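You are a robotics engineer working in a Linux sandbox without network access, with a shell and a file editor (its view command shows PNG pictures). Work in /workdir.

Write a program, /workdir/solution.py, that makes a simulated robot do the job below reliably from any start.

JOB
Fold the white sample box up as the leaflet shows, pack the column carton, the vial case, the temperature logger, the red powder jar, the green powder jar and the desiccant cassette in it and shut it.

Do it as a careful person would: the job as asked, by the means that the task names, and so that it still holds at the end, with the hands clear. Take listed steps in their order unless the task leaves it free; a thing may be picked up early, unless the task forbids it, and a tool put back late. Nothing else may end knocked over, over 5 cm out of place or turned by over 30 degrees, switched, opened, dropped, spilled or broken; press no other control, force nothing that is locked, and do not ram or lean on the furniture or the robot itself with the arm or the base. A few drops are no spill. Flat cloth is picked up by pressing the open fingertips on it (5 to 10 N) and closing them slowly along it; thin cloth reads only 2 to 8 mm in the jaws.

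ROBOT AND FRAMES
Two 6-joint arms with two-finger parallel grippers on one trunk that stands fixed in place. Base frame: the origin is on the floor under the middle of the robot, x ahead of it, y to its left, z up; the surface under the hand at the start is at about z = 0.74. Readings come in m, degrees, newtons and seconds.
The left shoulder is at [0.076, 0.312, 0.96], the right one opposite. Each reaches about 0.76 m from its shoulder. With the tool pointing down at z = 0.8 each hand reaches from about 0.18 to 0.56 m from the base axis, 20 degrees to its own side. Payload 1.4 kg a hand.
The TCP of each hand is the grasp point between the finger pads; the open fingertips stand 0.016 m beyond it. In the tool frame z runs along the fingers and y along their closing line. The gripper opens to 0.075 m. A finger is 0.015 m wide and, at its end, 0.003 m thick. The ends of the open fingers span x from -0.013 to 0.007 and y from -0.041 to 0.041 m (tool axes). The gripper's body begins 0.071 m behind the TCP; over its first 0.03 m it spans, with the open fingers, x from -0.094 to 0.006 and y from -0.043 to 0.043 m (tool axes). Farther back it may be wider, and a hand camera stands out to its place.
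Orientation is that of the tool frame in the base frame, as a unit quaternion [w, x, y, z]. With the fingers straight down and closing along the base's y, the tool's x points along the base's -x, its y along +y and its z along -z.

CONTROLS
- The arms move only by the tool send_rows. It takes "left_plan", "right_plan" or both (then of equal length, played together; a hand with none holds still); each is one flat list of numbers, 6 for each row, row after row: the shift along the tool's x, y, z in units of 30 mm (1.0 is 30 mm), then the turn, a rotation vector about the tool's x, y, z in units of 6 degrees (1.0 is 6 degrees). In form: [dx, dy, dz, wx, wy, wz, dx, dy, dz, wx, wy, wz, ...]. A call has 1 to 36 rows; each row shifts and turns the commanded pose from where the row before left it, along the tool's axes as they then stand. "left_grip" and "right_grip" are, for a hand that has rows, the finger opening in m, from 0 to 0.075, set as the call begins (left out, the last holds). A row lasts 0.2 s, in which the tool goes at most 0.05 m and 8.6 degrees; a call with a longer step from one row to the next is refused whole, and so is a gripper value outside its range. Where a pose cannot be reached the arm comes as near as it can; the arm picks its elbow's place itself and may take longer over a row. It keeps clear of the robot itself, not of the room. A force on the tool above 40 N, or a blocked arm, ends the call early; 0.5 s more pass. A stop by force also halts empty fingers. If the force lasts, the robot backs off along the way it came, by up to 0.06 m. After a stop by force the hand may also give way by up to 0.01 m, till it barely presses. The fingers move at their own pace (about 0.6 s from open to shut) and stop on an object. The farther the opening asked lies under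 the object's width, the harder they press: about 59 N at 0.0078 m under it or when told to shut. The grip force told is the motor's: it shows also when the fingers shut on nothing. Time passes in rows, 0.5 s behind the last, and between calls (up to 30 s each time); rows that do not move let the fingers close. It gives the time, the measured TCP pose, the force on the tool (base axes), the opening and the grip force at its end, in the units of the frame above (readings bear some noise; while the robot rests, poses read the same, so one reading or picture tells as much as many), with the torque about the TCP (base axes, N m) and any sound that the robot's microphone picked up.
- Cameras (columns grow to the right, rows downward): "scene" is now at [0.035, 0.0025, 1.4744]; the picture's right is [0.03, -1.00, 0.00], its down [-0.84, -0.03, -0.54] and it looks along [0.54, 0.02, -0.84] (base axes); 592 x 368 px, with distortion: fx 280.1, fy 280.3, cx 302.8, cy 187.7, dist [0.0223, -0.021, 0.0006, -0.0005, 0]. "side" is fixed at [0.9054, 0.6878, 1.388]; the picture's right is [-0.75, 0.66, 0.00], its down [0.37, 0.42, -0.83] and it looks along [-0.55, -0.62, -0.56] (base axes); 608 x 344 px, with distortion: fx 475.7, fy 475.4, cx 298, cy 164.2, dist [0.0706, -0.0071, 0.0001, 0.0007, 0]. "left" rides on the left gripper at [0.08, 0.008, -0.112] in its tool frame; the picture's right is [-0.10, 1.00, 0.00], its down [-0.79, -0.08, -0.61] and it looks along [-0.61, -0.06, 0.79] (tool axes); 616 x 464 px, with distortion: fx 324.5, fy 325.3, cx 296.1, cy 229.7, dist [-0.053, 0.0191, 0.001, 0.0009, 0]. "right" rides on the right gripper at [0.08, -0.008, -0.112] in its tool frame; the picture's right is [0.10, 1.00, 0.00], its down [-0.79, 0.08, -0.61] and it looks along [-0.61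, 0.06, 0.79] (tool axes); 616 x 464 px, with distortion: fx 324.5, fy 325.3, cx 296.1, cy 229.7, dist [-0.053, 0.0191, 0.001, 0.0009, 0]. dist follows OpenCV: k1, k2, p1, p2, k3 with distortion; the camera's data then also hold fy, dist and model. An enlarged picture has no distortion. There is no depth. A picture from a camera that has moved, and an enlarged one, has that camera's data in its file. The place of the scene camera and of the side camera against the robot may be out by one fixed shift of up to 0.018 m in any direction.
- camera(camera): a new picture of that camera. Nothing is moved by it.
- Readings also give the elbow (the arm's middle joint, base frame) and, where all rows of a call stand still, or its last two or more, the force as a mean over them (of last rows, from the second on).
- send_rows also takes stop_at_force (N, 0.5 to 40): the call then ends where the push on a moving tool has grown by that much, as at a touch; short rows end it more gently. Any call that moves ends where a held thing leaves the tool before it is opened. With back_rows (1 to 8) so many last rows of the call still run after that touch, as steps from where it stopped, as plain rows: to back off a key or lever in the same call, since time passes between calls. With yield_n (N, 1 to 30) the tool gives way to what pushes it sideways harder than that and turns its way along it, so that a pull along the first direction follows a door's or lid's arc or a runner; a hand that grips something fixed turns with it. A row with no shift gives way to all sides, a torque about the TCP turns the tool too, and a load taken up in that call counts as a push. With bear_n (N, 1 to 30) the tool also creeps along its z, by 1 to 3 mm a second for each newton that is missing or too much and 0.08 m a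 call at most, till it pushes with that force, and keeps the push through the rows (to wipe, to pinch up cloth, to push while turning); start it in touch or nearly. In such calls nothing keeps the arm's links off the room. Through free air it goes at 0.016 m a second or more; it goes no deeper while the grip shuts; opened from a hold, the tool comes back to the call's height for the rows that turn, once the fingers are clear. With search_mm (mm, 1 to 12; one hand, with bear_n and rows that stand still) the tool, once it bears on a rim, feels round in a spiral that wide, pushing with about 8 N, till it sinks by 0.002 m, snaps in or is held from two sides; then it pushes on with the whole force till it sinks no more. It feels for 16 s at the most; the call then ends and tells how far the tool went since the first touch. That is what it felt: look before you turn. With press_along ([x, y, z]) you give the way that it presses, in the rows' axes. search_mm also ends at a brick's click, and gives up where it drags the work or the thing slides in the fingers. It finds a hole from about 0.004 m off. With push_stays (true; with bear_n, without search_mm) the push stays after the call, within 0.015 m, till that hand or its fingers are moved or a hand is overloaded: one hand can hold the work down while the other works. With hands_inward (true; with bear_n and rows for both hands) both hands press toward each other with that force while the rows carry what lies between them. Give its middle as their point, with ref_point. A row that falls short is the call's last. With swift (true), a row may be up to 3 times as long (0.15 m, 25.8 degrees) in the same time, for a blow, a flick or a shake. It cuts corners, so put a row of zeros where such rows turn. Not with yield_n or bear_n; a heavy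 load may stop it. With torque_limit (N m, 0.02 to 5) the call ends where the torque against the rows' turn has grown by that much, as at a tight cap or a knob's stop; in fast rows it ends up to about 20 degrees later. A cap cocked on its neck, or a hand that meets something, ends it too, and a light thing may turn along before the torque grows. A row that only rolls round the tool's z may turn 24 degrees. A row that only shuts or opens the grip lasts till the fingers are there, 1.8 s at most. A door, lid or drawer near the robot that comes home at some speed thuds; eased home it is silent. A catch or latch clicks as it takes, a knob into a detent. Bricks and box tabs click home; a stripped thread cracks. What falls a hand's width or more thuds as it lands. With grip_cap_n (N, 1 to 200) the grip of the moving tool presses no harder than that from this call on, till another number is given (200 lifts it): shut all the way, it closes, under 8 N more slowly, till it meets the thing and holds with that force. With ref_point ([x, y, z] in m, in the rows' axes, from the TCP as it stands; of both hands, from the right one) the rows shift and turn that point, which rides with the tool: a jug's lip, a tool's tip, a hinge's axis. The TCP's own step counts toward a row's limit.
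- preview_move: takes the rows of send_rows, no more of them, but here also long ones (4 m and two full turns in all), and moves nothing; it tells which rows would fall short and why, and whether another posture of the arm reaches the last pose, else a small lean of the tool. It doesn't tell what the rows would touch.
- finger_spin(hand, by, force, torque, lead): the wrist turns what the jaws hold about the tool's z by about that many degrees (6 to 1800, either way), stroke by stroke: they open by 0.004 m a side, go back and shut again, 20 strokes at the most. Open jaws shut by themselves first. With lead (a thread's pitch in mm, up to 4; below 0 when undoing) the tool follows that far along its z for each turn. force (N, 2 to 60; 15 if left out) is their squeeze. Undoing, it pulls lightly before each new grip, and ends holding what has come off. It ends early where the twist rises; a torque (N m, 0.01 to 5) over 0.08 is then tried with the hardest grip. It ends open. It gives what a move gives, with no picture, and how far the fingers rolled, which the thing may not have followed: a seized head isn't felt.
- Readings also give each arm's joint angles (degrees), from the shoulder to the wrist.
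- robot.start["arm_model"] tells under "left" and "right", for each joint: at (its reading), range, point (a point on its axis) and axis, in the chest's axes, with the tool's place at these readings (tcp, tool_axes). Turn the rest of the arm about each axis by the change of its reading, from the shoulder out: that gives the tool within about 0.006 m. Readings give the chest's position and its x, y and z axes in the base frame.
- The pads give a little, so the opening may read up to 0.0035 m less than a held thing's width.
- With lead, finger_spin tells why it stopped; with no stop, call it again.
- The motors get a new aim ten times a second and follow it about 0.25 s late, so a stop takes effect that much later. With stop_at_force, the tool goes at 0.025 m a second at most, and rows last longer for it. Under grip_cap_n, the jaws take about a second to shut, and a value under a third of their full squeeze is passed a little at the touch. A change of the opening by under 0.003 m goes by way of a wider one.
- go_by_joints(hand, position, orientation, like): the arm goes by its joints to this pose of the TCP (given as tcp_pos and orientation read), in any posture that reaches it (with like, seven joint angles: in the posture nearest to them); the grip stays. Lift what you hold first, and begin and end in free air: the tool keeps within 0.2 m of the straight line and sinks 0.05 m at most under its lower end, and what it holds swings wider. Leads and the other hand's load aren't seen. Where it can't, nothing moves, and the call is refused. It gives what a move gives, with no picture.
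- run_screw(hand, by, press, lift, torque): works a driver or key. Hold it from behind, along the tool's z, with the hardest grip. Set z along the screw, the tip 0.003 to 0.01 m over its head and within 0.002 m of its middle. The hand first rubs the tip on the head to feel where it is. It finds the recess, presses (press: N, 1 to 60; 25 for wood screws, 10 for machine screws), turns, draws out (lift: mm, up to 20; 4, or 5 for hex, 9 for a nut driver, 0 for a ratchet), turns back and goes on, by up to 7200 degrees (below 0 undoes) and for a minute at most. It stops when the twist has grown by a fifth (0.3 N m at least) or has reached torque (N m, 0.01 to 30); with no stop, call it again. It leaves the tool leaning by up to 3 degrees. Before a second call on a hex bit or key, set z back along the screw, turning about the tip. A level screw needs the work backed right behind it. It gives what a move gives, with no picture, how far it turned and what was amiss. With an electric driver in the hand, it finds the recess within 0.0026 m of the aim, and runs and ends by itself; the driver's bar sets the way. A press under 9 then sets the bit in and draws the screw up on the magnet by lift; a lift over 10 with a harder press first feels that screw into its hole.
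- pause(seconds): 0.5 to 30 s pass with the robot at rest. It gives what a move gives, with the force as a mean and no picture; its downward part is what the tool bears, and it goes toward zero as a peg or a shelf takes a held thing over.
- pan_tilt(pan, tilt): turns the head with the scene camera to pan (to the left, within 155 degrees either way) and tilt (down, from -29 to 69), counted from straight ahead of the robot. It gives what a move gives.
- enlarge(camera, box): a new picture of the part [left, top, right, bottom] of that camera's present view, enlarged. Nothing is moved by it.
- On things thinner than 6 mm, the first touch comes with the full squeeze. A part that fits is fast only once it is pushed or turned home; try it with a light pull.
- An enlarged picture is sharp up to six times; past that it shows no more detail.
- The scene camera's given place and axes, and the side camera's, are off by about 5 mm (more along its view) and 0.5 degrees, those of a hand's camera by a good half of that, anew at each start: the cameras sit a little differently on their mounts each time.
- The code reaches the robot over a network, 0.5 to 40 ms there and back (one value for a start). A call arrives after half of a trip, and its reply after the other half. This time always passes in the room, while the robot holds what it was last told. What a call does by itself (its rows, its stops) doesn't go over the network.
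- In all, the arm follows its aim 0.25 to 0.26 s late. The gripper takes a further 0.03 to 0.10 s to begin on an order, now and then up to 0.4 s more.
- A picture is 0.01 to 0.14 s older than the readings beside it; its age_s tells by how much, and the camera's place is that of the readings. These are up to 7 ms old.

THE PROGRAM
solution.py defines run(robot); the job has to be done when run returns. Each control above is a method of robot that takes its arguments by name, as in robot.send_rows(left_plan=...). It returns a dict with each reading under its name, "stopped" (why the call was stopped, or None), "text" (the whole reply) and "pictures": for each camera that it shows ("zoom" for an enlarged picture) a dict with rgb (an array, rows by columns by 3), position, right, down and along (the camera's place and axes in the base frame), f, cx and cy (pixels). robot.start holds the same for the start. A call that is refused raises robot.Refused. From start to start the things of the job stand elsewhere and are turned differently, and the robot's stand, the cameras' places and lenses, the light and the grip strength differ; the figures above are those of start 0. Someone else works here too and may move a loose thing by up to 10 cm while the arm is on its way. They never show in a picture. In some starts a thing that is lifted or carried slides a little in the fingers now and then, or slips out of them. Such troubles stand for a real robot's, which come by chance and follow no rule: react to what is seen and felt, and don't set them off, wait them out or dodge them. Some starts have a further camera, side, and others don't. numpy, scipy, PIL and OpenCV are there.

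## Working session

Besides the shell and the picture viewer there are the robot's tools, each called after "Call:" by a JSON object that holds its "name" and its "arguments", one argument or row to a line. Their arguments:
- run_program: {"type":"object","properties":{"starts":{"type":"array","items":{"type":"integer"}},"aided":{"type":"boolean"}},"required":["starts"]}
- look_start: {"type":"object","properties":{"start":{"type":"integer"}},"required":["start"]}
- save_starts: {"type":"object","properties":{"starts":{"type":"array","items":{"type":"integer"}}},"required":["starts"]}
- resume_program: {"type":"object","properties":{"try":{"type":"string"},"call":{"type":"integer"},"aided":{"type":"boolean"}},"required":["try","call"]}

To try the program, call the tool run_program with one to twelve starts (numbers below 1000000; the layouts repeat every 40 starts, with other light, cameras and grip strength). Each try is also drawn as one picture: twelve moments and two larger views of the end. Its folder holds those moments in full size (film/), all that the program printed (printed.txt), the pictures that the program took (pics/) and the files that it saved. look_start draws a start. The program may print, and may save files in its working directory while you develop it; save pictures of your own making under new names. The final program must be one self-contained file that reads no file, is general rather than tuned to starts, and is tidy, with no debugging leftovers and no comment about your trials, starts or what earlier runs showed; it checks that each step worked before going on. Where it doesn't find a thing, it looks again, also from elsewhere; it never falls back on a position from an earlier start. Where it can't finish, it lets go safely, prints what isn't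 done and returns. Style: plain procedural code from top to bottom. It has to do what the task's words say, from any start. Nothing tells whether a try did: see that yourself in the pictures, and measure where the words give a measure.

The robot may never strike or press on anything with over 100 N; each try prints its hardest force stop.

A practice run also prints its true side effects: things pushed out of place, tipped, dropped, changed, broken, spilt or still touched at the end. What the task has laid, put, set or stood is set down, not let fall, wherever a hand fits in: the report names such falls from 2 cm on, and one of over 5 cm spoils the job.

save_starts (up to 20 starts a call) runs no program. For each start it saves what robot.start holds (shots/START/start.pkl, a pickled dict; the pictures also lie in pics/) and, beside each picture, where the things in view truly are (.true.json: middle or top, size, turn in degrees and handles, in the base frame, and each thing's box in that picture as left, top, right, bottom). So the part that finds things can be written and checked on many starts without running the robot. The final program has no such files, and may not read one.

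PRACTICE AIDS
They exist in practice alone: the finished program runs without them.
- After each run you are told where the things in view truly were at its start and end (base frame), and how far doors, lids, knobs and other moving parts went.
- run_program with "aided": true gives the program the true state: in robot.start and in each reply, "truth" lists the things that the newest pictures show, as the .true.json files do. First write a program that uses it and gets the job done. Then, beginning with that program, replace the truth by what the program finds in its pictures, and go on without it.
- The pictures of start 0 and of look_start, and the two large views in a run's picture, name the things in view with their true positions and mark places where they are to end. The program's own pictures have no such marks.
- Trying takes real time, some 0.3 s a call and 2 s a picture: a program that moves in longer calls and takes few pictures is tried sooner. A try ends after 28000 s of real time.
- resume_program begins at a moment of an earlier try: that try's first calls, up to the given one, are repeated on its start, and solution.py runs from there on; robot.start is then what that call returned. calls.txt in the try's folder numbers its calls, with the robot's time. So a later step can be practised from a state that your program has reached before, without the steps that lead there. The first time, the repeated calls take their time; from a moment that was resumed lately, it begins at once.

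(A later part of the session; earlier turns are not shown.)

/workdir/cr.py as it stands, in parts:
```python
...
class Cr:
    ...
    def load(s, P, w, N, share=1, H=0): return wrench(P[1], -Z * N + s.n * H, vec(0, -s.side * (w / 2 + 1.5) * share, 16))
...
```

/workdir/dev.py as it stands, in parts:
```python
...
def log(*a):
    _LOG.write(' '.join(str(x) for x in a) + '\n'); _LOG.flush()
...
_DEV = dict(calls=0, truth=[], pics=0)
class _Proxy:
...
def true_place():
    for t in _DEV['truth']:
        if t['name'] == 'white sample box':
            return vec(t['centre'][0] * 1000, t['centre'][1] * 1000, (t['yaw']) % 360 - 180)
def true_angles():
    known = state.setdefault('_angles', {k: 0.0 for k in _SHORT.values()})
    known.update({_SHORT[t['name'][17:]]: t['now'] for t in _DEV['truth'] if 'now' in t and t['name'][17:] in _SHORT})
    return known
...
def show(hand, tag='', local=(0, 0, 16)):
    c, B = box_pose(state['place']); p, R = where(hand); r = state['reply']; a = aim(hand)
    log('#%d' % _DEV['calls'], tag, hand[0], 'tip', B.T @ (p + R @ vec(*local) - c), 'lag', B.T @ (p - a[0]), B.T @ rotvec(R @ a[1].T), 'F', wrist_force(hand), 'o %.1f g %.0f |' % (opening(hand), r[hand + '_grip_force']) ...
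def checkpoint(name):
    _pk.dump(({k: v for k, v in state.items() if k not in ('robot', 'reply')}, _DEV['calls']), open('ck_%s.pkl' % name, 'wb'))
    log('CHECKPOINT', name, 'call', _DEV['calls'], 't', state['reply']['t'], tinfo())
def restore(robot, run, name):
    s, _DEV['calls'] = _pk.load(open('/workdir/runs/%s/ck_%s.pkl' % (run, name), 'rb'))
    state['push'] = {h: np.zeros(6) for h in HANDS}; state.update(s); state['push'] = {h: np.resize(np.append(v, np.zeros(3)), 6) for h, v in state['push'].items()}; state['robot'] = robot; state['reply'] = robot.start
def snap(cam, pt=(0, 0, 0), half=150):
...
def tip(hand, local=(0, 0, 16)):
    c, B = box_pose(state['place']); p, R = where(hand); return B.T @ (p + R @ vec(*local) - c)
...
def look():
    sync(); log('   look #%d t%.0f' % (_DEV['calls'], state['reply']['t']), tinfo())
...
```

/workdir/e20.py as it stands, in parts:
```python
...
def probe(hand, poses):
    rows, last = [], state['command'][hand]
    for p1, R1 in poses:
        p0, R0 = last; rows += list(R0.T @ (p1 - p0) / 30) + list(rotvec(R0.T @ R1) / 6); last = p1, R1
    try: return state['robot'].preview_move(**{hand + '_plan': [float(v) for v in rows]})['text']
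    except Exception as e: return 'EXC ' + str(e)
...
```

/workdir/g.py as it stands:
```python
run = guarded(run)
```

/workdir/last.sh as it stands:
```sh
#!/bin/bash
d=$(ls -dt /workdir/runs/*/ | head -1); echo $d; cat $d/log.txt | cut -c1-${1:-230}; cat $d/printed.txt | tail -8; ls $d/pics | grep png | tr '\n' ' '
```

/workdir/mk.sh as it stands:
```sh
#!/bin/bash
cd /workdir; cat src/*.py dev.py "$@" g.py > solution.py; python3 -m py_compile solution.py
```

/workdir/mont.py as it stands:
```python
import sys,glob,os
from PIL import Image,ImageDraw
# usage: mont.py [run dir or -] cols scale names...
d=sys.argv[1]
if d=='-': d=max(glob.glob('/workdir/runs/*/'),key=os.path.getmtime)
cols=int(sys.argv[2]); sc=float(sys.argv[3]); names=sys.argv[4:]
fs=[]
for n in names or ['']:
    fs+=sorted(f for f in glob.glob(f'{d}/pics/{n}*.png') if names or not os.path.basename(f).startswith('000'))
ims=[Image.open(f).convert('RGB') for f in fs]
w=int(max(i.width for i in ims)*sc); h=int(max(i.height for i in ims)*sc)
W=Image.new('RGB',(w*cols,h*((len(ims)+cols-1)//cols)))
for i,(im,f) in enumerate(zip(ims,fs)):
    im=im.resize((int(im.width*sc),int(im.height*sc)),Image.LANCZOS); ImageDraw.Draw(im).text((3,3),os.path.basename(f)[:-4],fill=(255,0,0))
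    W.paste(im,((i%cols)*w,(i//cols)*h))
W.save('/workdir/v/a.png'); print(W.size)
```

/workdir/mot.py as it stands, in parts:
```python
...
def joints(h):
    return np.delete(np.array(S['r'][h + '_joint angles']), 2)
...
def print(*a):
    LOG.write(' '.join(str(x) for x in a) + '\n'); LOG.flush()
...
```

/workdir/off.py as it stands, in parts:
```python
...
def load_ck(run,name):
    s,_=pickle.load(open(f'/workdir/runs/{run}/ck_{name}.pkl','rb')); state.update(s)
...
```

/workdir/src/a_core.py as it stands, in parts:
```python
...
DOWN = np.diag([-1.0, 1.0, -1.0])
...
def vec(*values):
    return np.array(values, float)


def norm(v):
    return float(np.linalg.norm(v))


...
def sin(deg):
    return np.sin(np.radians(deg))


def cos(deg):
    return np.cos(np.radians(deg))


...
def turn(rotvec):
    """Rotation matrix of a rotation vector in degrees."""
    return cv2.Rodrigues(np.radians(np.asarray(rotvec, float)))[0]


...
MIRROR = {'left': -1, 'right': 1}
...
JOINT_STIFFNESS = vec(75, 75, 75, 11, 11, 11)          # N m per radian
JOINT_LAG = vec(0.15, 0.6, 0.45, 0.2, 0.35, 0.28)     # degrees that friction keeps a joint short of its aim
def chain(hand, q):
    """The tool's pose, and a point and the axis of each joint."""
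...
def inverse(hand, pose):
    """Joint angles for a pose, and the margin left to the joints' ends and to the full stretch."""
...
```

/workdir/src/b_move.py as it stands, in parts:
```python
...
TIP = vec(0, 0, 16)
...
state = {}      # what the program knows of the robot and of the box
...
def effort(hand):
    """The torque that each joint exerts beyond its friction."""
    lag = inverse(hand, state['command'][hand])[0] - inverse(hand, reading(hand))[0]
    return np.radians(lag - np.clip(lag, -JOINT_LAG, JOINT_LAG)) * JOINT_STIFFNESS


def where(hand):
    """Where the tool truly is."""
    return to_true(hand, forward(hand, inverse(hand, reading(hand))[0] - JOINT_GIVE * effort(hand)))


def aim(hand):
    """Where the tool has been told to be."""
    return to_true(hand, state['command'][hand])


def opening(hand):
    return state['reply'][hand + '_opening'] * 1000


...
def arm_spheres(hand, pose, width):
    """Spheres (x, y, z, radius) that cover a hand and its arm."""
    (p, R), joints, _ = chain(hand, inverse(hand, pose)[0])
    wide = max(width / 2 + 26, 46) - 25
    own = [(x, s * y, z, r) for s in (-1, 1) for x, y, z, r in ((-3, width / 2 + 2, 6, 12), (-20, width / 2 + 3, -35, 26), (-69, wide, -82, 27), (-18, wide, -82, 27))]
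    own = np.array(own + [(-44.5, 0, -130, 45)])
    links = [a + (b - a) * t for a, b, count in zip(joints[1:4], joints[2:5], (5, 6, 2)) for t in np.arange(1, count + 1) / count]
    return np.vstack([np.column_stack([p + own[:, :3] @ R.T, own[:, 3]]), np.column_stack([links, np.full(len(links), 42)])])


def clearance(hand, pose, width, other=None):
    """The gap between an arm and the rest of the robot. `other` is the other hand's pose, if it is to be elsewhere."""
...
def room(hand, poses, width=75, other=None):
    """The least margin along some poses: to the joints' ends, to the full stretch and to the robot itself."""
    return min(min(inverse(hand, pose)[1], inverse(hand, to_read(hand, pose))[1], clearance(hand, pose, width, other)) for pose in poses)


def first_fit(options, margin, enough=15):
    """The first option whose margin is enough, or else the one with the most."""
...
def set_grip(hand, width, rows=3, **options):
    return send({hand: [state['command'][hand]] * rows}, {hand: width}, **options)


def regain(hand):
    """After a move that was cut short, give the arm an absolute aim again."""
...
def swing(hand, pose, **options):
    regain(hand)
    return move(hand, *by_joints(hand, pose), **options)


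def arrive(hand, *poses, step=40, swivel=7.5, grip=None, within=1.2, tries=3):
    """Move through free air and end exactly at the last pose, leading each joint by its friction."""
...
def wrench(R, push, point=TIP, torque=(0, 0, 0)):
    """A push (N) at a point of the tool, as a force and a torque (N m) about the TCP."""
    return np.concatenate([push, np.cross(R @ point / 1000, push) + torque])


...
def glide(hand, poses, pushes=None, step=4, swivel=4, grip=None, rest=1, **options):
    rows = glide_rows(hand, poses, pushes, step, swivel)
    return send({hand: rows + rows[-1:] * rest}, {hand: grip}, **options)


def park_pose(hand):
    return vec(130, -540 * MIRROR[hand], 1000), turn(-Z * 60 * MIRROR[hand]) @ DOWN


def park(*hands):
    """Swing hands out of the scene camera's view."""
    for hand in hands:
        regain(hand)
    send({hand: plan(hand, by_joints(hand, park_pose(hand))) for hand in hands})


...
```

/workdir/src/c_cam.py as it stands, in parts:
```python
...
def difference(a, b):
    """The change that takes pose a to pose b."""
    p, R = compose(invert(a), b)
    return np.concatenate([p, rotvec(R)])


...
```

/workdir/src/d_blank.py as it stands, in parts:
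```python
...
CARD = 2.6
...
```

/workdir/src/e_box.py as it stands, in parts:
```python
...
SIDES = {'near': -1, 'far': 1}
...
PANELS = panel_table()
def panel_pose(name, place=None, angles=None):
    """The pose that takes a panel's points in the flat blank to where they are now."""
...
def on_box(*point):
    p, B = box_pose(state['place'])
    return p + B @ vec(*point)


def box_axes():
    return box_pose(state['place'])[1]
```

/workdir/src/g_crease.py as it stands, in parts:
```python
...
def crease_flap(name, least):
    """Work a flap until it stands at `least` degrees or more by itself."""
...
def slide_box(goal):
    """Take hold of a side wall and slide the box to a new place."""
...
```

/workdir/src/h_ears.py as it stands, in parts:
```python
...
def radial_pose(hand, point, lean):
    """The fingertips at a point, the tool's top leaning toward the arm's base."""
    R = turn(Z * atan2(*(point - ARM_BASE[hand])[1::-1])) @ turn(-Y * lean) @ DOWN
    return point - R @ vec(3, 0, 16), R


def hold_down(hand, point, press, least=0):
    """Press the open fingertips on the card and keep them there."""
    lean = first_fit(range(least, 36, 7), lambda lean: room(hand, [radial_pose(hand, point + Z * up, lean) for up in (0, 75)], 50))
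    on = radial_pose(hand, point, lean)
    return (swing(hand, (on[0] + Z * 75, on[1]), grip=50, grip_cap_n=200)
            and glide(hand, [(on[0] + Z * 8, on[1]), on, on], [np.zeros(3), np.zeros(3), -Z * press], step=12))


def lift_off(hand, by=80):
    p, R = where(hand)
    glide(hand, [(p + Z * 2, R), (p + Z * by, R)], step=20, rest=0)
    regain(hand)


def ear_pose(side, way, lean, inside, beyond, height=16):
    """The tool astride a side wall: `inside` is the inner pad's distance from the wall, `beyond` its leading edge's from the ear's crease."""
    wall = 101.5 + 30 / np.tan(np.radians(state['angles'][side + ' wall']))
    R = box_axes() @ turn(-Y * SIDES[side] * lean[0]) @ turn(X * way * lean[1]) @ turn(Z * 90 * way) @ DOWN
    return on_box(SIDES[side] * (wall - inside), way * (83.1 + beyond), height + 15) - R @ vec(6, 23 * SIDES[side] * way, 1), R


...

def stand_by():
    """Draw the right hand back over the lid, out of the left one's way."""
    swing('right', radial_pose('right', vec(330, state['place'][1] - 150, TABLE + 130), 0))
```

View /workdir/v/a.png

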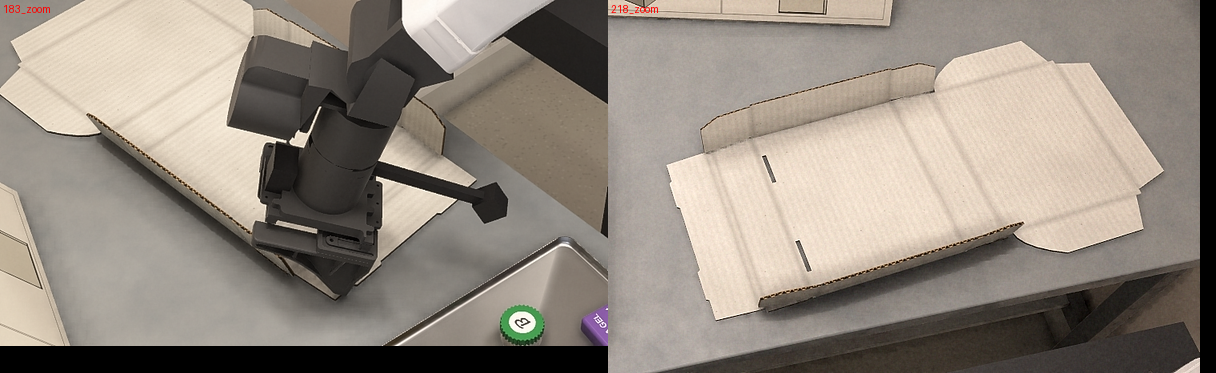

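```bash
cd /workdir
python3 - <<'E'
s=open('src/h_ears.py').read()
a=s.index('def ear_pose('); b=s.index('def stand_by(')
s=s[:a]+'''def ear_pose(side, end, way, angle, height=16):
    """The tool astride an ear that is turned by `angle`. `way` tells whether the fingers' straight edge faces the ear's end or its crease."""
    name = '%s %s ear' % (side, end)
    p, R = panel_pose(name, angles={name: angle, side + ' wall': 85})
    out, up = PANELS[name][2], X * SIDES[side]
    axes = R @ np.array([way * out, np.cross(-up, way * out), -up]).T
    return p + R @ (up * (101.5 + height) + out * (83.1 + 37.5 + way * 12.5) + Z * CARD / 2) - axes @ TIP, axes


def fold_ear(side, end):
    """Clamp an ear and turn it far round its crease."""
    start = state['angles']['%s %s ear' % (side, end)]
    way = first_fit((1, -1), lambda way: room('right', [ear_pose(side, end, way, angle) for angle in (start, 70, 145)], 10))
    log('way', way, room('right', [ear_pose(side, end, way, angle) for angle in (start, 70, 145)], 10))
    if (swing('right', ear_pose(side, end, way, start, 85), grip=40, grip_cap_n=200)
            and glide('right', [ear_pose(side, end, way, start)], step=15, rest=0) and set_grip('right', 0, rows=4, grip_cap_n=45)):
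        show('right', 'grip')
        for part in ((15, 30, 45), (60, 75, 90), (105, 120), (132, 145)):
            glide('right', [ear_pose(side, end, way, angle) for angle in part], step=10, swivel=7.5); show('right', 'turn')
        set_grip('right', None, rows=8); show('right', 'dwell')
        glide('right', [ear_pose(side, end, way, angle) for angle in (125, 105, 85)], step=10, swivel=7.5, rest=0); show('right', 'back')
    p, R = aim('right')
    glide('right', [(p, R), (p, R), (p - R[:, 2] * 65, R)], step=12, grip=25, grip_cap_n=200, rest=0)
    regain('right')


'''+s[b:]
open('src/h_ears.py','w').write(s)
E
cat > a11.py <<'E'
from off import *
load_ck('034_start17','walls')
for place in ((385,-220,0),(385,-180,5),(350,-180,5),(385,-280,0),(350,-280,0)):
  state['place']=vec(*place); state['reply']={'left_opening':0.05,'right_opening':0.01}
  out=[]
  for side,end,spot,least in (('near','front',(70,170),21),('far','front',(-40,170),21),('far','back',(-40,170),21),('near','back',(-40,170),21),('far','front',(70,170),21),('far','front',(0,170),21)):
    l=first_fit(range(least,36,7),lambda l:room('left',[radial_pose('left',on_box(*spot,z),l) for z in (0,75)],50,park_pose('right')))
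    Lp=radial_pose('left',on_box(*spot,CARD),l)
    out.append([round(room('right',[ear_pose(side,end,way,a) for a in (0,35,70,110,145)],10,Lp)) for way in (1,-1)])
  print(place,out)
E
python3 a11.py
cat > e19.py <<'E'
def run(robot):
    robot = _Proxy(robot); restore(robot, '034_start17', 'walls'); look()
    for side, end, spot in (('near', 'front', (70, 170)), ('far', 'front', (-40, 170)), ('far', 'back', None), ('near', 'back', None)):
        if spot:
            assert hold_down('left', on_box(*spot, CARD), 12, 21); show('left', 'hold')
        fold_ear(side, end); look()
        if side == 'near' and end == 'front': snap('side', (0, 60, 30), 170); stand_by(); lift_off('left')
    lift_off('left'); checkpoint('ears')
    park('left', 'right'); snap('scene', (0, -30, 20), 170)
E
./mk.sh e19.py
```

```text
(385, -220, 0) [[-48, 25], [7, -62], [27, -39], [-44, 24], [-34, -62], [7, -62]]
(385, -180, 5) [[-49, 25], [6, -61], [28, -40], [-45, 25], [-33, -61], [6, -61]]
(350, -180, 5) [[-55, 12], [4, -59], [29, -40], [-47, 17], [-32, -59], [4, -59]]
(385, -280, 0) [[-56, 22], [14, -54], [19, -48], [-61, 30], [-18, -54], [14, -54]]
(350, -280, 0) [[-51, 23], [13, -55], [18, -49], [-62, 22], [-31, -55], [13, -55]]
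```

Call:
{"name": "resume_program", "arguments": {
  "try": "034_start17",
  "call": 135,
  "aided": true
}}

```text
start 17: the program ran to its end; ended at 359 s after 52 calls; force stops 0; side effects: none; picture: runs/035_start17/film.png
truly, at the start (base frame, m): white sample box middle [0.433, -0.177, 0.741], turned 175.0 degrees; column carton middle [0.537, 0.143, 0.754], turned -93.0 degrees; white sample box inside top [0.433, -0.178, 0.743], turned 175.0 degrees; vial case middle [0.471, 0.191, 0.754], turned -102.0 degrees; temperature logger middle [0.462, 0.098, 0.752], turned -16.0 degrees; red powder jar middle [0.4, 0.206, 0.754], turned -96.0 degrees; green powder jar middle [0.39, 0.107, 0.754], turned -96.0 degrees; desiccant cassette middle [0.338, 0.162, 0.753], turned -101.0 degrees; steel sample tray middle [0.437, 0.152, 0.746], turned -96.0 degrees; white sample box right front ear middle [0.317, -0.054, 0.741], turned to -0.0 degrees (shut 90.0, open 0.0); white sample box right side middle [0.307, -0.166, 0.741], turned to 0.0 degrees (shut 90.0, open 0.0); white sample box inner wall middle [0.446, -0.012, 0.741], turned to -0.0 degrees (shut 90.0, open 0.0); white sample box wall top middle [0.444, -0.039, 0.741], turned to -0.0 degrees (shut 90.0, open 0.0); white sample box front wall middle [0.442, -0.066, 0.741], turned to -0.0 degrees (shut 90.0, open 0.0); white sample box right back ear middle [0.299, -0.276, 0.741], turned to 0.0 degrees (shut 90.0, open 0.0); white sample box back wall middle [0.424, -0.287, 0.741], turned to -0.0 degrees (shut 90.0, open 0.0)
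truly, at the end (base frame, m): white sample box middle [0.355, -0.234, 0.742], turned 176.0 degrees; column carton middle [0.537, 0.143, 0.754], turned -93.0 degrees; white sample box inside top [0.355, -0.236, 0.743], turned 176.0 degrees; vial case middle [0.471, 0.191, 0.754], turned -102.0 degrees; temperature logger middle [0.462, 0.098, 0.752], turned -16.0 degrees; red powder jar middle [0.4, 0.206, 0.754], turned -96.0 degrees; green powder jar middle [0.39, 0.107, 0.754], turned -96.0 degrees; desiccant cassette middle [0.338, 0.162, 0.753], turned -101.0 degrees; white sample box right lid wing middle [0.223, -0.444, 0.742], turned to 0.0 degrees (shut 90.0, open 0.0); white sample box lid flap middle [0.331, -0.55, 0.742], turned to 0.0 degrees (shut 90.0, open 0.0); white sample box lid middle [0.339, -0.45, 0.741], turned to 0.1 degrees (shut 90.0, open 0.0); white sample box right back ear middle [0.269, -0.316, 0.769], turned to 79.3 degrees (shut 90.0, open 0.0); white sample box back wall middle [0.346, -0.344, 0.742], turned to -0.1 degrees (shut 90.0, open 0.0); white sample box right side middle [0.25, -0.226, 0.765], turned to 80.9 degrees (shut 90.0, open 0.0); folded teal scrub top middle [0.468, 0.636, 0.769], turned -89.0 degrees; white sample box left lid wing middle [0.454, -0.461, 0.742], turned to 0.1 degrees (shut 90.0, open 0.0)
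truly, parts that move: white sample box right front ear turns from 90 (shut) to 0 (open) degrees: -0 at the start, -0.2 to 140.9 on the way, 78 at the end; white sample box right side turns from 90 (shut) to 0 (open) degrees: 0 at the start, 0 to 87.7 on the way, 80.9 at the end; white sample box inner wall turns from 90 (shut) to 0 (open) degrees: -0 at the start, -0 to 1.1 on the way, 0.4 at the end; white sample box wall top turns from 90 (shut) to 0 (open) degrees: -0 at the start, -0.4 to 0.7 on the way, -0.4 at the end; white sample box front wall turns from 90 (shut) to 0 (open) degrees: -0 at the start, -1.3 to 0.8 on the way, 0 at the end; white sample box right back ear turns from 90 (shut) to 0 (open) degrees: 0 at the start, 0 to 142.3 on the way, 79.3 at the end; white sample box back wall turns from 90 (shut) to 0 (open) degrees: -0 at the start, -1.1 to 0.2 on the way, -0.1 at the end; white sample box left side turns from 90 (shut) to 0 (open) degrees: 75 at the start, 72 to 86 on the way, 72 at the end
```

```bash
cd /workdir && ./last.sh 200 2>/dev/null | sed -e 's/ lag \[[^]]*\] \[[^]]*\]//' -e 's/[A-Za-z]*~[-0-9]* //g' -e 's/ r tip \[[^]]*\]//'; python3 mont.py - 2 1
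```

```text
/workdir/runs/035_start17/
   look #135 t247 nS=79 nBE=1 box [ 385. -220.    0.]
#137 hold l tip [ 76.1 173.2   5.2] F [ -1.2  -1.4 -14.3] o 49.9 g 0 | nBE=1 box [ 385. -220.    0.]
way -1 30.181610951723286
#140 grip F [-0.  -0.5 -1.7] o 2.1 g 52 | nS=84 fS=74 box [ 385. -220.    0.]
  #141 TEXT ['right hand out of reach, approached as far as the arm can: row 10 (row 10: the arm would meet the other arm; short by 0.002 m and 3.0 degrees)']
#141 turn F [0. 0. 0.] o 2.1 g 52 | nS=84 fS=74 nFE=37 F=-1 I=1 box [ 385. -220.    0.]
  #142 TEXT ['right hand out of reach, approached as far as the arm can: row 1 (row 1: the arm would meet the other arm; short by 0.004 m and 6.0 degrees)']
#142 turn F [0. 0. 0.] o 2.1 g 52 | nS=84 fS=74 nFE=37 F=-1 I=1 box [ 385. -220.    0.]
  #143 TEXT ['the right forearm leant on something, up to 25 N']
#143 turn F [ 1.7 -0.2 -0. ] o 2.1 g 52 | nS=87 fS=74 nFE=116 nBE=1 box [ 365. -228.   -4.]
#144 turn F [ 1.7 -0.9  1.8] o 2.1 g 52 | nS=87 fS=74 nFE=141 nBE=1 box [ 365. -228.   -4.] tilt 1
#145 dwell F [ 1.7 -0.9  1.7] o 2.1 g 52 | nS=87 fS=74 nFE=141 nBE=1 box [ 366. -228.   -4.] tilt 1
#146 back F [ 1.6 -0.1 -1.6] o 2.1 g 52 | nS=88 fS=74 nFE=82 nBE=1 F=-1 I=1 box [ 366. -228.   -3.]
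  #147 TEXT ['the right forearm leant on something, up to 4 N']
   look #148 t278 nS=81 fS=74 nFE=78 F=-1 box [ 366. -229.   -3.]
#153 hold l tip [-34.7 171.8   4.8] F [ -0.6  -1.6 -15.8] o 49.9 g 0 | nFE=78 nBE=1 box [ 366. -228.   -3.]
way 1 5.144184121098377
#156 grip F [-0.5  0.2 -0.3] o 2.1 g 52 | nS=81 fS=86 nFE=78 box [ 366. -228.   -3.]
  #157 TEXT ['right hand out of reach, approached as far as the arm can: row 8 (row 8: the arm would meet the other arm; short by 0.004 m and 4.0 degrees)']
#157 turn F [0. 0. 0.] o 2.1 g 52 | nS=81 fS=85 nFE=78 fFE=36 box [ 366. -228.   -3.]
  #158 TEXT ['right hand out of reach, approached as far as the arm can: row 1 (row 1: the arm would meet the other arm; short by 0.008 m and 6.0 degrees)']
#158 turn F [0. 0. 0.] o 2.1 g 52 | nS=81 fS=85 nFE=78 fFE=36 box [ 366. -228.   -3.]
  #159 TEXT ['right hand out of reach, approached as far as the arm can: row 1 (row 1: the arm would meet the other arm; short by 0.008 m and 7.0 degrees)']
#159 turn F [0. 0. 0.] o 2.1 g 52 | nS=81 fS=85 nFE=78 fFE=36 box [ 366. -228.   -3.]
  #160 TEXT ['right hand out of reach, approached as far as the arm can: row 1 (row 1: the arm would meet the other arm; short by 0.004 m and 4.0 degrees)']
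#160 turn F [0. 0. 0.] o 2.1 g 52 | nS=81 fS=85 nFE=78 fFE=36 box [ 366. -228.   -3.]
#161 dwell F [0. 0. 0.] o 2.1 g 52 | nS=81 fS=85 nFE=78 fFE=36 box [ 366. -228.   -3.]
  #162 TEXT ['right hand out of reach, approached as far as the arm can: row 1 (row 1: the arm would meet the other arm; short by 0.004 m and 4.0 degrees)']
#162 back F [0. 0. 0.] o 2.1 g 52 | nS=81 fS=85 nFE=78 fFE=36 box [ 366. -228.   -3.]
   look #164 t304 nS=81 fS=75 nFE=78 fFE=17 box [ 366. -228.   -3.]
way 1 27.65819219312192
  #165 TEXT ['the left forearm leant on something, up to 18 N']
#167 grip F [-0.  -0.6 -1. ] o 2.1 g 52 | fS=84 nFE=78 box [ 359. -237.   -2.]
#168 turn F [-0.6  0.7  1.7] o 2.1 g 52 | fS=86 nFE=78 fBE=45 box [ 359. -237.   -2.]
#169 turn F [-0.5  2.3  0.4] o 2.1 g 52 | fS=86 nFE=78 fFE=17 fBE=90 F=1 B=-1 box [ 359. -237.   -2.] tilt 1
#170 turn F [-0.7  3.5  0.8] o 2.1 g 52 | fS=81 nFE=78 fFE=17 fBE=119 box [ 359. -237.   -2.]
#171 turn F [ 1.2  5.5 -0.1] o 2.9 g 52 | fS=78 nFE=78 fFE=17 fBE=132 box [ 354. -234.   -4.]
#172 dwell F [ 1.2  5.5 -0.1] o 2.9 g 52 | fS=77 nFE=78 fFE=17 fBE=133 box [ 354. -234.   -4.]
#173 back F [ 0.1  1.4 -2.2] o 2.2 g 52 | fS=77 nFE=78 fBE=85 B=-1 box [ 355. -234.   -4.]
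   look #174 t328 fS=72 nFE=78 fFE=17 fBE=74 box [ 355. -234.   -4.]
way -1 16.420427110317007
#177 grip F [-0.3 -0.1  0.3] o 2.1 g 52 | nS=85 nFE=78 nBE=1 box [ 354. -234.   -5.]
#178 turn F [ 0.  -0.  -1.2] o 2.1 g 52 | nS=86 nFE=78 nBE=45 F=-1 I=1 box [ 354. -234.   -5.]
#179 turn F [ 0.4 -0.1  0.4] o 2.1 g 52 | nS=86 nFE=78 nBE=90 box [ 354. -234.   -4.]
#180 turn F [0.3 0.4 1.8] o 2.1 g 52 | nS=85 nFE=78 nBE=120 I=1 box [ 354. -234.   -4.]
#181 turn F [0.1 0.9 2.7] o 2.1 g 52 | nS=84 nFE=78 fFE=17 nBE=142 F=-1 T=1 I=1 B=-1 box [ 355. -234.   -4.]
#182 dwell F [0.1 0.9 2.8] o 2.1 g 52 | nS=84 nFE=78 fFE=17 nBE=142 F=-1 T=1 I=1 B=-1 box [ 355. -234.   -4.]
#183 back F [0.2 0.4 2.3] o 2.1 g 52 | nS=85 nFE=78 nBE=86 box [ 355. -234.   -4.]
   look #184 t352 nS=81 nFE=78 fFE=17 nBE=79 box [ 355. -234.   -4.]
CHECKPOINT ears call 185 t 354.1 nS=81 nFE=78 fFE=17 nBE=79 box [ 355. -234.   -4.]
187_zoom.png 230_zoom.png (1216, 373)
```

View /workdir/v/a.png

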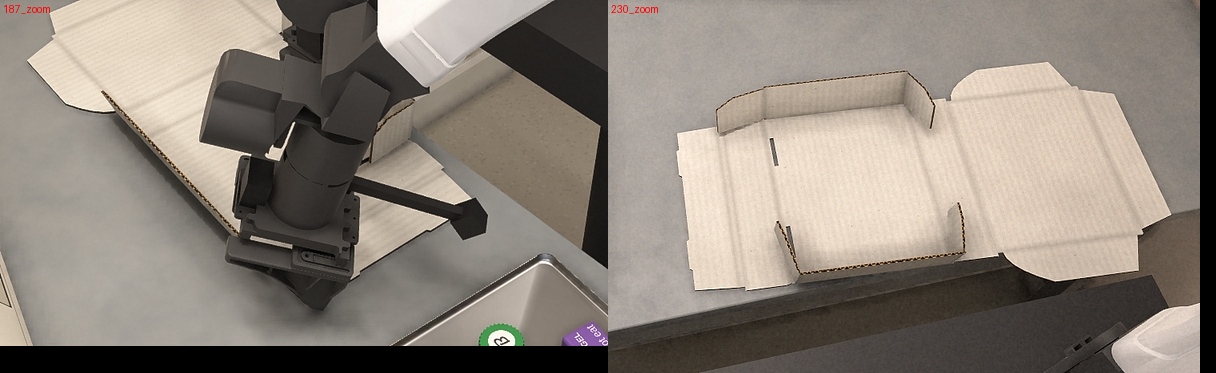

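```bash
cd /workdir
python3 - <<'E'
s=open('src/b_move.py').read()
s=s.replace("(p, R), joints, _ = chain(hand, inverse(hand, pose)[0])","(p, R), joints, axes = chain(hand, inverse(hand, pose)[0])")
s=s.replace("""for t in np.arange(1, count + 1) / count]
""","""for t in np.arange(1, count + 1) / count]
    links.append(joints[4] - axes[4] * MIRROR[hand] * 55)
""")
s=s.replace('''def park_pose(''','''def exerted(hand, point=TIP):
    """The force that a point of the tool exerts, from how far the soft joints trail their aim."""
    (p, R), points, axes = chain(hand, inverse(hand, where(hand))[0])
    weights = 1 / (np.radians(JOINT_LAG) * JOINT_STIFFNESS + 0.02)
    return np.linalg.lstsq(np.cross(axes, (p + R @ point - points) / 1000) * weights[:, None], effort(hand) * weights, rcond=None)[0]


def park_pose(''')
open('src/b_move.py','w').write(s)
s=open('src/h_ears.py').read()
a=s.index('def fold_ear('); b=s.index('def stand_by(')
s=s[:a]+'''def fold_ear(side, end):
    """Clamp an ear and turn it far round its crease, bearing down through it so that the box stays put."""
    start = state['angles']['%s %s ear' % (side, end)]
    way = first_fit((1, -1), lambda way: room('right', [ear_pose(side, end, way, angle) for angle in (start, 70, 145)], 10))
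    foot = on_box(SIDES[side] * 101.5, 15 if end == 'front' else -15, 0)

    def turn_to(angles, press, **options):
        poses = [ear_pose(side, end, way, angle) for angle in angles]
        return glide('right', poses, [wrench(R, -Z * press, R.T @ (foot - p)) for p, R in poses], step=10, swivel=7.5, **options)

    if (swing('right', ear_pose(side, end, way, start, 85), grip=40, grip_cap_n=200)
            and glide('right', [ear_pose(side, end, way, start)], step=15, rest=0) and set_grip('right', 0, rows=4, grip_cap_n=55)):
        turn_to([start], 7); show('right', 'grip')
        for part in ((15, 30, 45), (60, 75, 90), (105, 120, 132, 145)):
            turn_to(part, 7); show('right', 'turn')
        set_grip('right', None, rows=6)
        turn_to((125, 105, 85), 5, rest=0); show('right', 'back')
    p, R = where('right')
    glide('right', [(p, R), (p, R), (p - R[:, 2] * 65, R)], step=12, grip=25, grip_cap_n=200, rest=0)
    regain('right')


'''+s[b:]
open('src/h_ears.py','w').write(s)
E
cat > src/i_front.py <<'E'


# ---------------------------------------------------------------- the front wall and its hem

def hem_pose(y, z, roll, width, lean):
    """The left tool across the front wall, with the corner of its inner fingertip at (y, z) in the box frame."""
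    R = box_axes() @ turn(-X * roll) @ turn(-Y * lean) @ DOWN
    return on_box(-10, y, z) - R @ vec(6, -width / 2, 16), R


def hem_steps():
    """(y, z, roll, opening, push along y, push along z) for raising the front wall and rolling the inner wall in."""
    steps = [(170, 5, 45, 0, -1, 0), (152, 5, 45, 0, -4, 1)]
    for angle in range(15, 91, 15):
        steps.append((86.6 + 64 * cos(angle), 2.5 + 64 * sin(angle), min(45, 75 - angle / 2), 0, -6.5 * sin(max(angle, 35)), 6 * cos(angle)))
    for angle, roll, width in ((62, 28, 0), (45, 25, 20), (25, 22, 44), (5, 18, 42), (-15, 12, 38), (-35, 6, 32), (-55, 0, 24), (-75, 0, 14)):
        steps.append((84 - 33 * cos(angle), 50 + 33 * sin(angle), roll, width, min(-10 * sin(angle), -3), -10 * cos(angle)))
    return steps


def hold_bottom():
    R = box_axes() @ turn(X * 18) @ DOWN
    on = on_box(10, -30, CARD) - R @ TIP, R
    return (swing('right', (on[0] + Z * 80, R), grip=0, grip_cap_n=20)
            and glide('right', [(on[0] + Z * 8, R), on, on], [np.zeros(3), np.zeros(3), -Z * 21 + box_axes() @ Y * 2], step=12))


def roll_front():
    steps = hem_steps()
    if not hold_bottom():
        return
    show('right', 'hold')
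    leans = [first_fit(range(0, 41, 4), lambda lean: room('left', [hem_pose(*step[:4], lean)], step[3]), 20) for step in steps]
    leans = np.linspace(leans[0], max(leans), len(steps)).clip(np.maximum.accumulate(leans))
    log('leans', leans, [round(room('left', [hem_pose(*step[:4], lean)], step[3])) for step, lean in zip(steps, leans)])
    if not (swing('left', hem_pose(200, 70, 45, 0, leans[0]), grip=0, grip_cap_n=30) and arrive('left', hem_pose(195, 5, 45, 0, leans[0]), step=15)):
        return
    learnt = np.zeros(3)
    for (y, z, roll, width, *push), lean in zip(steps, leans):
        pose, push, finger = hem_pose(y, z, roll, width, lean), box_axes() @ vec(0, *push), vec(6, -width / 2, 16)
        for _ in range(2):
            if not glide('left', [pose], wrench(pose[1], push + learnt, finger), step=6, grip=width):
                return
            miss = difference(pose, where('left'))[:3]
            learnt = learnt + 0.7 * (exerted('left', finger) - push - learnt)
            learnt *= min(1, 7 / norm(learnt))
            hemlog(y, z, push + learnt)
            if norm(miss) < 6:
                break
    snap('side', (0, 60, 30), 150)
    glide('left', [hem_pose(78.5, 16, 0, 9.4, leans[-1])], box_axes() @ vec(0, -2, -5), grip=0, grip_cap_n=50, rest=6); hemlog(78.5, 16, push)
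    snap('side', (0, 60, 30), 150)
    p, R = where('left')
    glide('left', [(p, R), (p, R), (p + Z * 70, R)], grip=40, step=12)
E
cat >> dev.py <<'E'
def hemlog(y, z, push):
    w = opening('left'); t = tip('left', (6, -w / 2, 16)); A = true_angles()
    log('#%d' % _DEV['calls'], 'goal %.0f,%.0f' % (y, z), 'at', t.round(), 'F', (box_axes().T @ exerted('left')).round(), 'o%.0f g%.0f' % (w, state['reply']['left_grip_force']), ' '.join('%s=%.0f' % (k, A[k]) for k in ('F', 'T', 'I', 'nS', 'fS', 'nFE', 'fFE')), (true_place() - state['place']).round() if true_place() is not None else '')
E
cat > e19.py <<'E'
def run(robot):
    robot = _Proxy(robot); restore(robot, '034_start17', 'walls'); look()
    crease_flap('inner wall', 18); slide_box(vec(385, -210, 5))
    for side, end in (('near', 'front'), ('near', 'back'), ('far', 'back'), ('far', 'front')):
        fold_ear(side, end); look()
    checkpoint('ears')
    if min(v for k, v in state['angles'].items() if 'ear' in k) < 60: return
    roll_front(); lift_off('right'); look(); checkpoint('front')
    park('left', 'right'); snap('scene', (0, -30, 20), 170)
E
./mk.sh e19.py
cat > a11.py <<'E'
from off import *
load_ck('008_start17','cal'); L,res=pickle.load(open('runs/033_start17/probe.pkl','rb'))
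state['reply']={'left_opening':0.075,'right_opening':0.075}
print([round(clearance('right',(r[0],R),75,L)) for k,R,r in res if k=='arm'])
load_ck('034_start17','walls'); state['reply']={'left_opening':0.05,'right_opening':0.0}
print(clearance('right',ear_pose('near','front',-1,40),0,radial_pose('left',on_box(76,173,3),21)),clearance('right',ear_pose('far','front',1,38),0,radial_pose('left',on_box(-35,172,3),21)))
for place in ((385,-210,5),(385,-210,20),(350,-280,5),(400,-280,5),(400,-280,25),(400,-280,-20)):
  state['place']=vec(*place)
  R = box_axes() @ turn(X * 18) @ DOWN; on = on_box(10, -30, CARD) - R @ TIP, R
  st=hem_steps(); f=lambda s,l: room('left',[hem_pose(*s[:4],l)],s[3],on)
  ls=[first_fit(range(0,41,4),lambda l:f(s,l),20) for s in st]
  print(place,ls,[round(f(s,l)) for s,l in zip(st,ls)])
E
python3 a11.py
```

```text
[23, -5, 18, -4, -13, -8, -6, -5, 3, -8, -5, 22]
4.017957915209237 43.75835549572045
(385, -210, 5) [0, 0, 0, 0, 0, 0, 0, 0, 0, 0, 0, 0, 4, 12, 20, 20] [50, 51, 51, 51, 52, 53, 59, 59, 51, 47, 45, 31, 21, 21, 20, 26]
(385, -210, 20) [0, 0, 0, 0, 0, 0, 0, 0, 0, 0, 0, 0, 0, 8, 32, 24] [44, 44, 44, 43, 43, 42, 42, 42, 42, 42, 42, 42, 35, 23, 22, 23]
(350, -280, 5) [0, 0, 0, 0, 0, 0, 0, 0, 0, 0, 4, 12, 24, 40, 40, 40] [56, 54, 54, 53, 52, 51, 52, 52, 31, 22, 27, 27, 25, 24, 4, 10]
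(400, -280, 5) [0, 0, 0, 0, 0, 0, 0, 0, 8, 12, 16, 24, 36, 40, 40, 40] [53, 54, 54, 55, 55, 55, 56, 21, 20, 22, 26, 25, 23, 8, -11, -5]
(400, -280, 25) [0, 0, 0, 0, 0, 0, 0, 0, 0, 0, 0, 24, 24, 24, 28, 28] [34, 33, 33, 33, 32, 32, 33, 33, 32, 28, 22, 14, -12, -36, -58, -52]
(400, -280, -20) [12, 12, 12, 12, 12, 12, 16, 24, 24, 28, 28, 32, 36, 40, 40, 40] [37, 34, 33, 32, 29, 25, 25, 35, 20, 30, 27, 32, 32, 32, 21, 25]
```

```bash
cd /workdir; ls; wc -l src/*.py dev.py g.py e19.py; cat mk.sh
```

```text
__pycache__
a10.py
a11.py
a2.py
a3.py
a4.py
a5.py
a6.py
a7.py
a8.py
a9.py
cr.py
dev.py
e1.py
e10.py
e11.py
e12.py
e13.py
e14.py
e15.py
e16.py
e17.py
e18.py
e19.py
e2.py
e20.py
e3.py
e4.py
e5.py
e6.py
e7.py
e8.py
e9.py
exp_base.py
flatfit.py
g.py
kin.py
last.sh
mk.sh
mont.py
mot.py
off.py
pics
runs
shots
solution.py
src
start0
tools.py
v
  112 src/a_core.py
  261 src/b_move.py
   87 src/c_cam.py
  194 src/d_blank.py
   51 src/e_box.py
  179 src/g_crease.py
   58 src/h_ears.py
   54 src/i_front.py
   99 dev.py
    1 g.py
    9 e19.py
 1105 total
#!/bin/bash
cd /workdir; cat src/*.py dev.py "$@" g.py > solution.py; python3 -m py_compile solution.py
```

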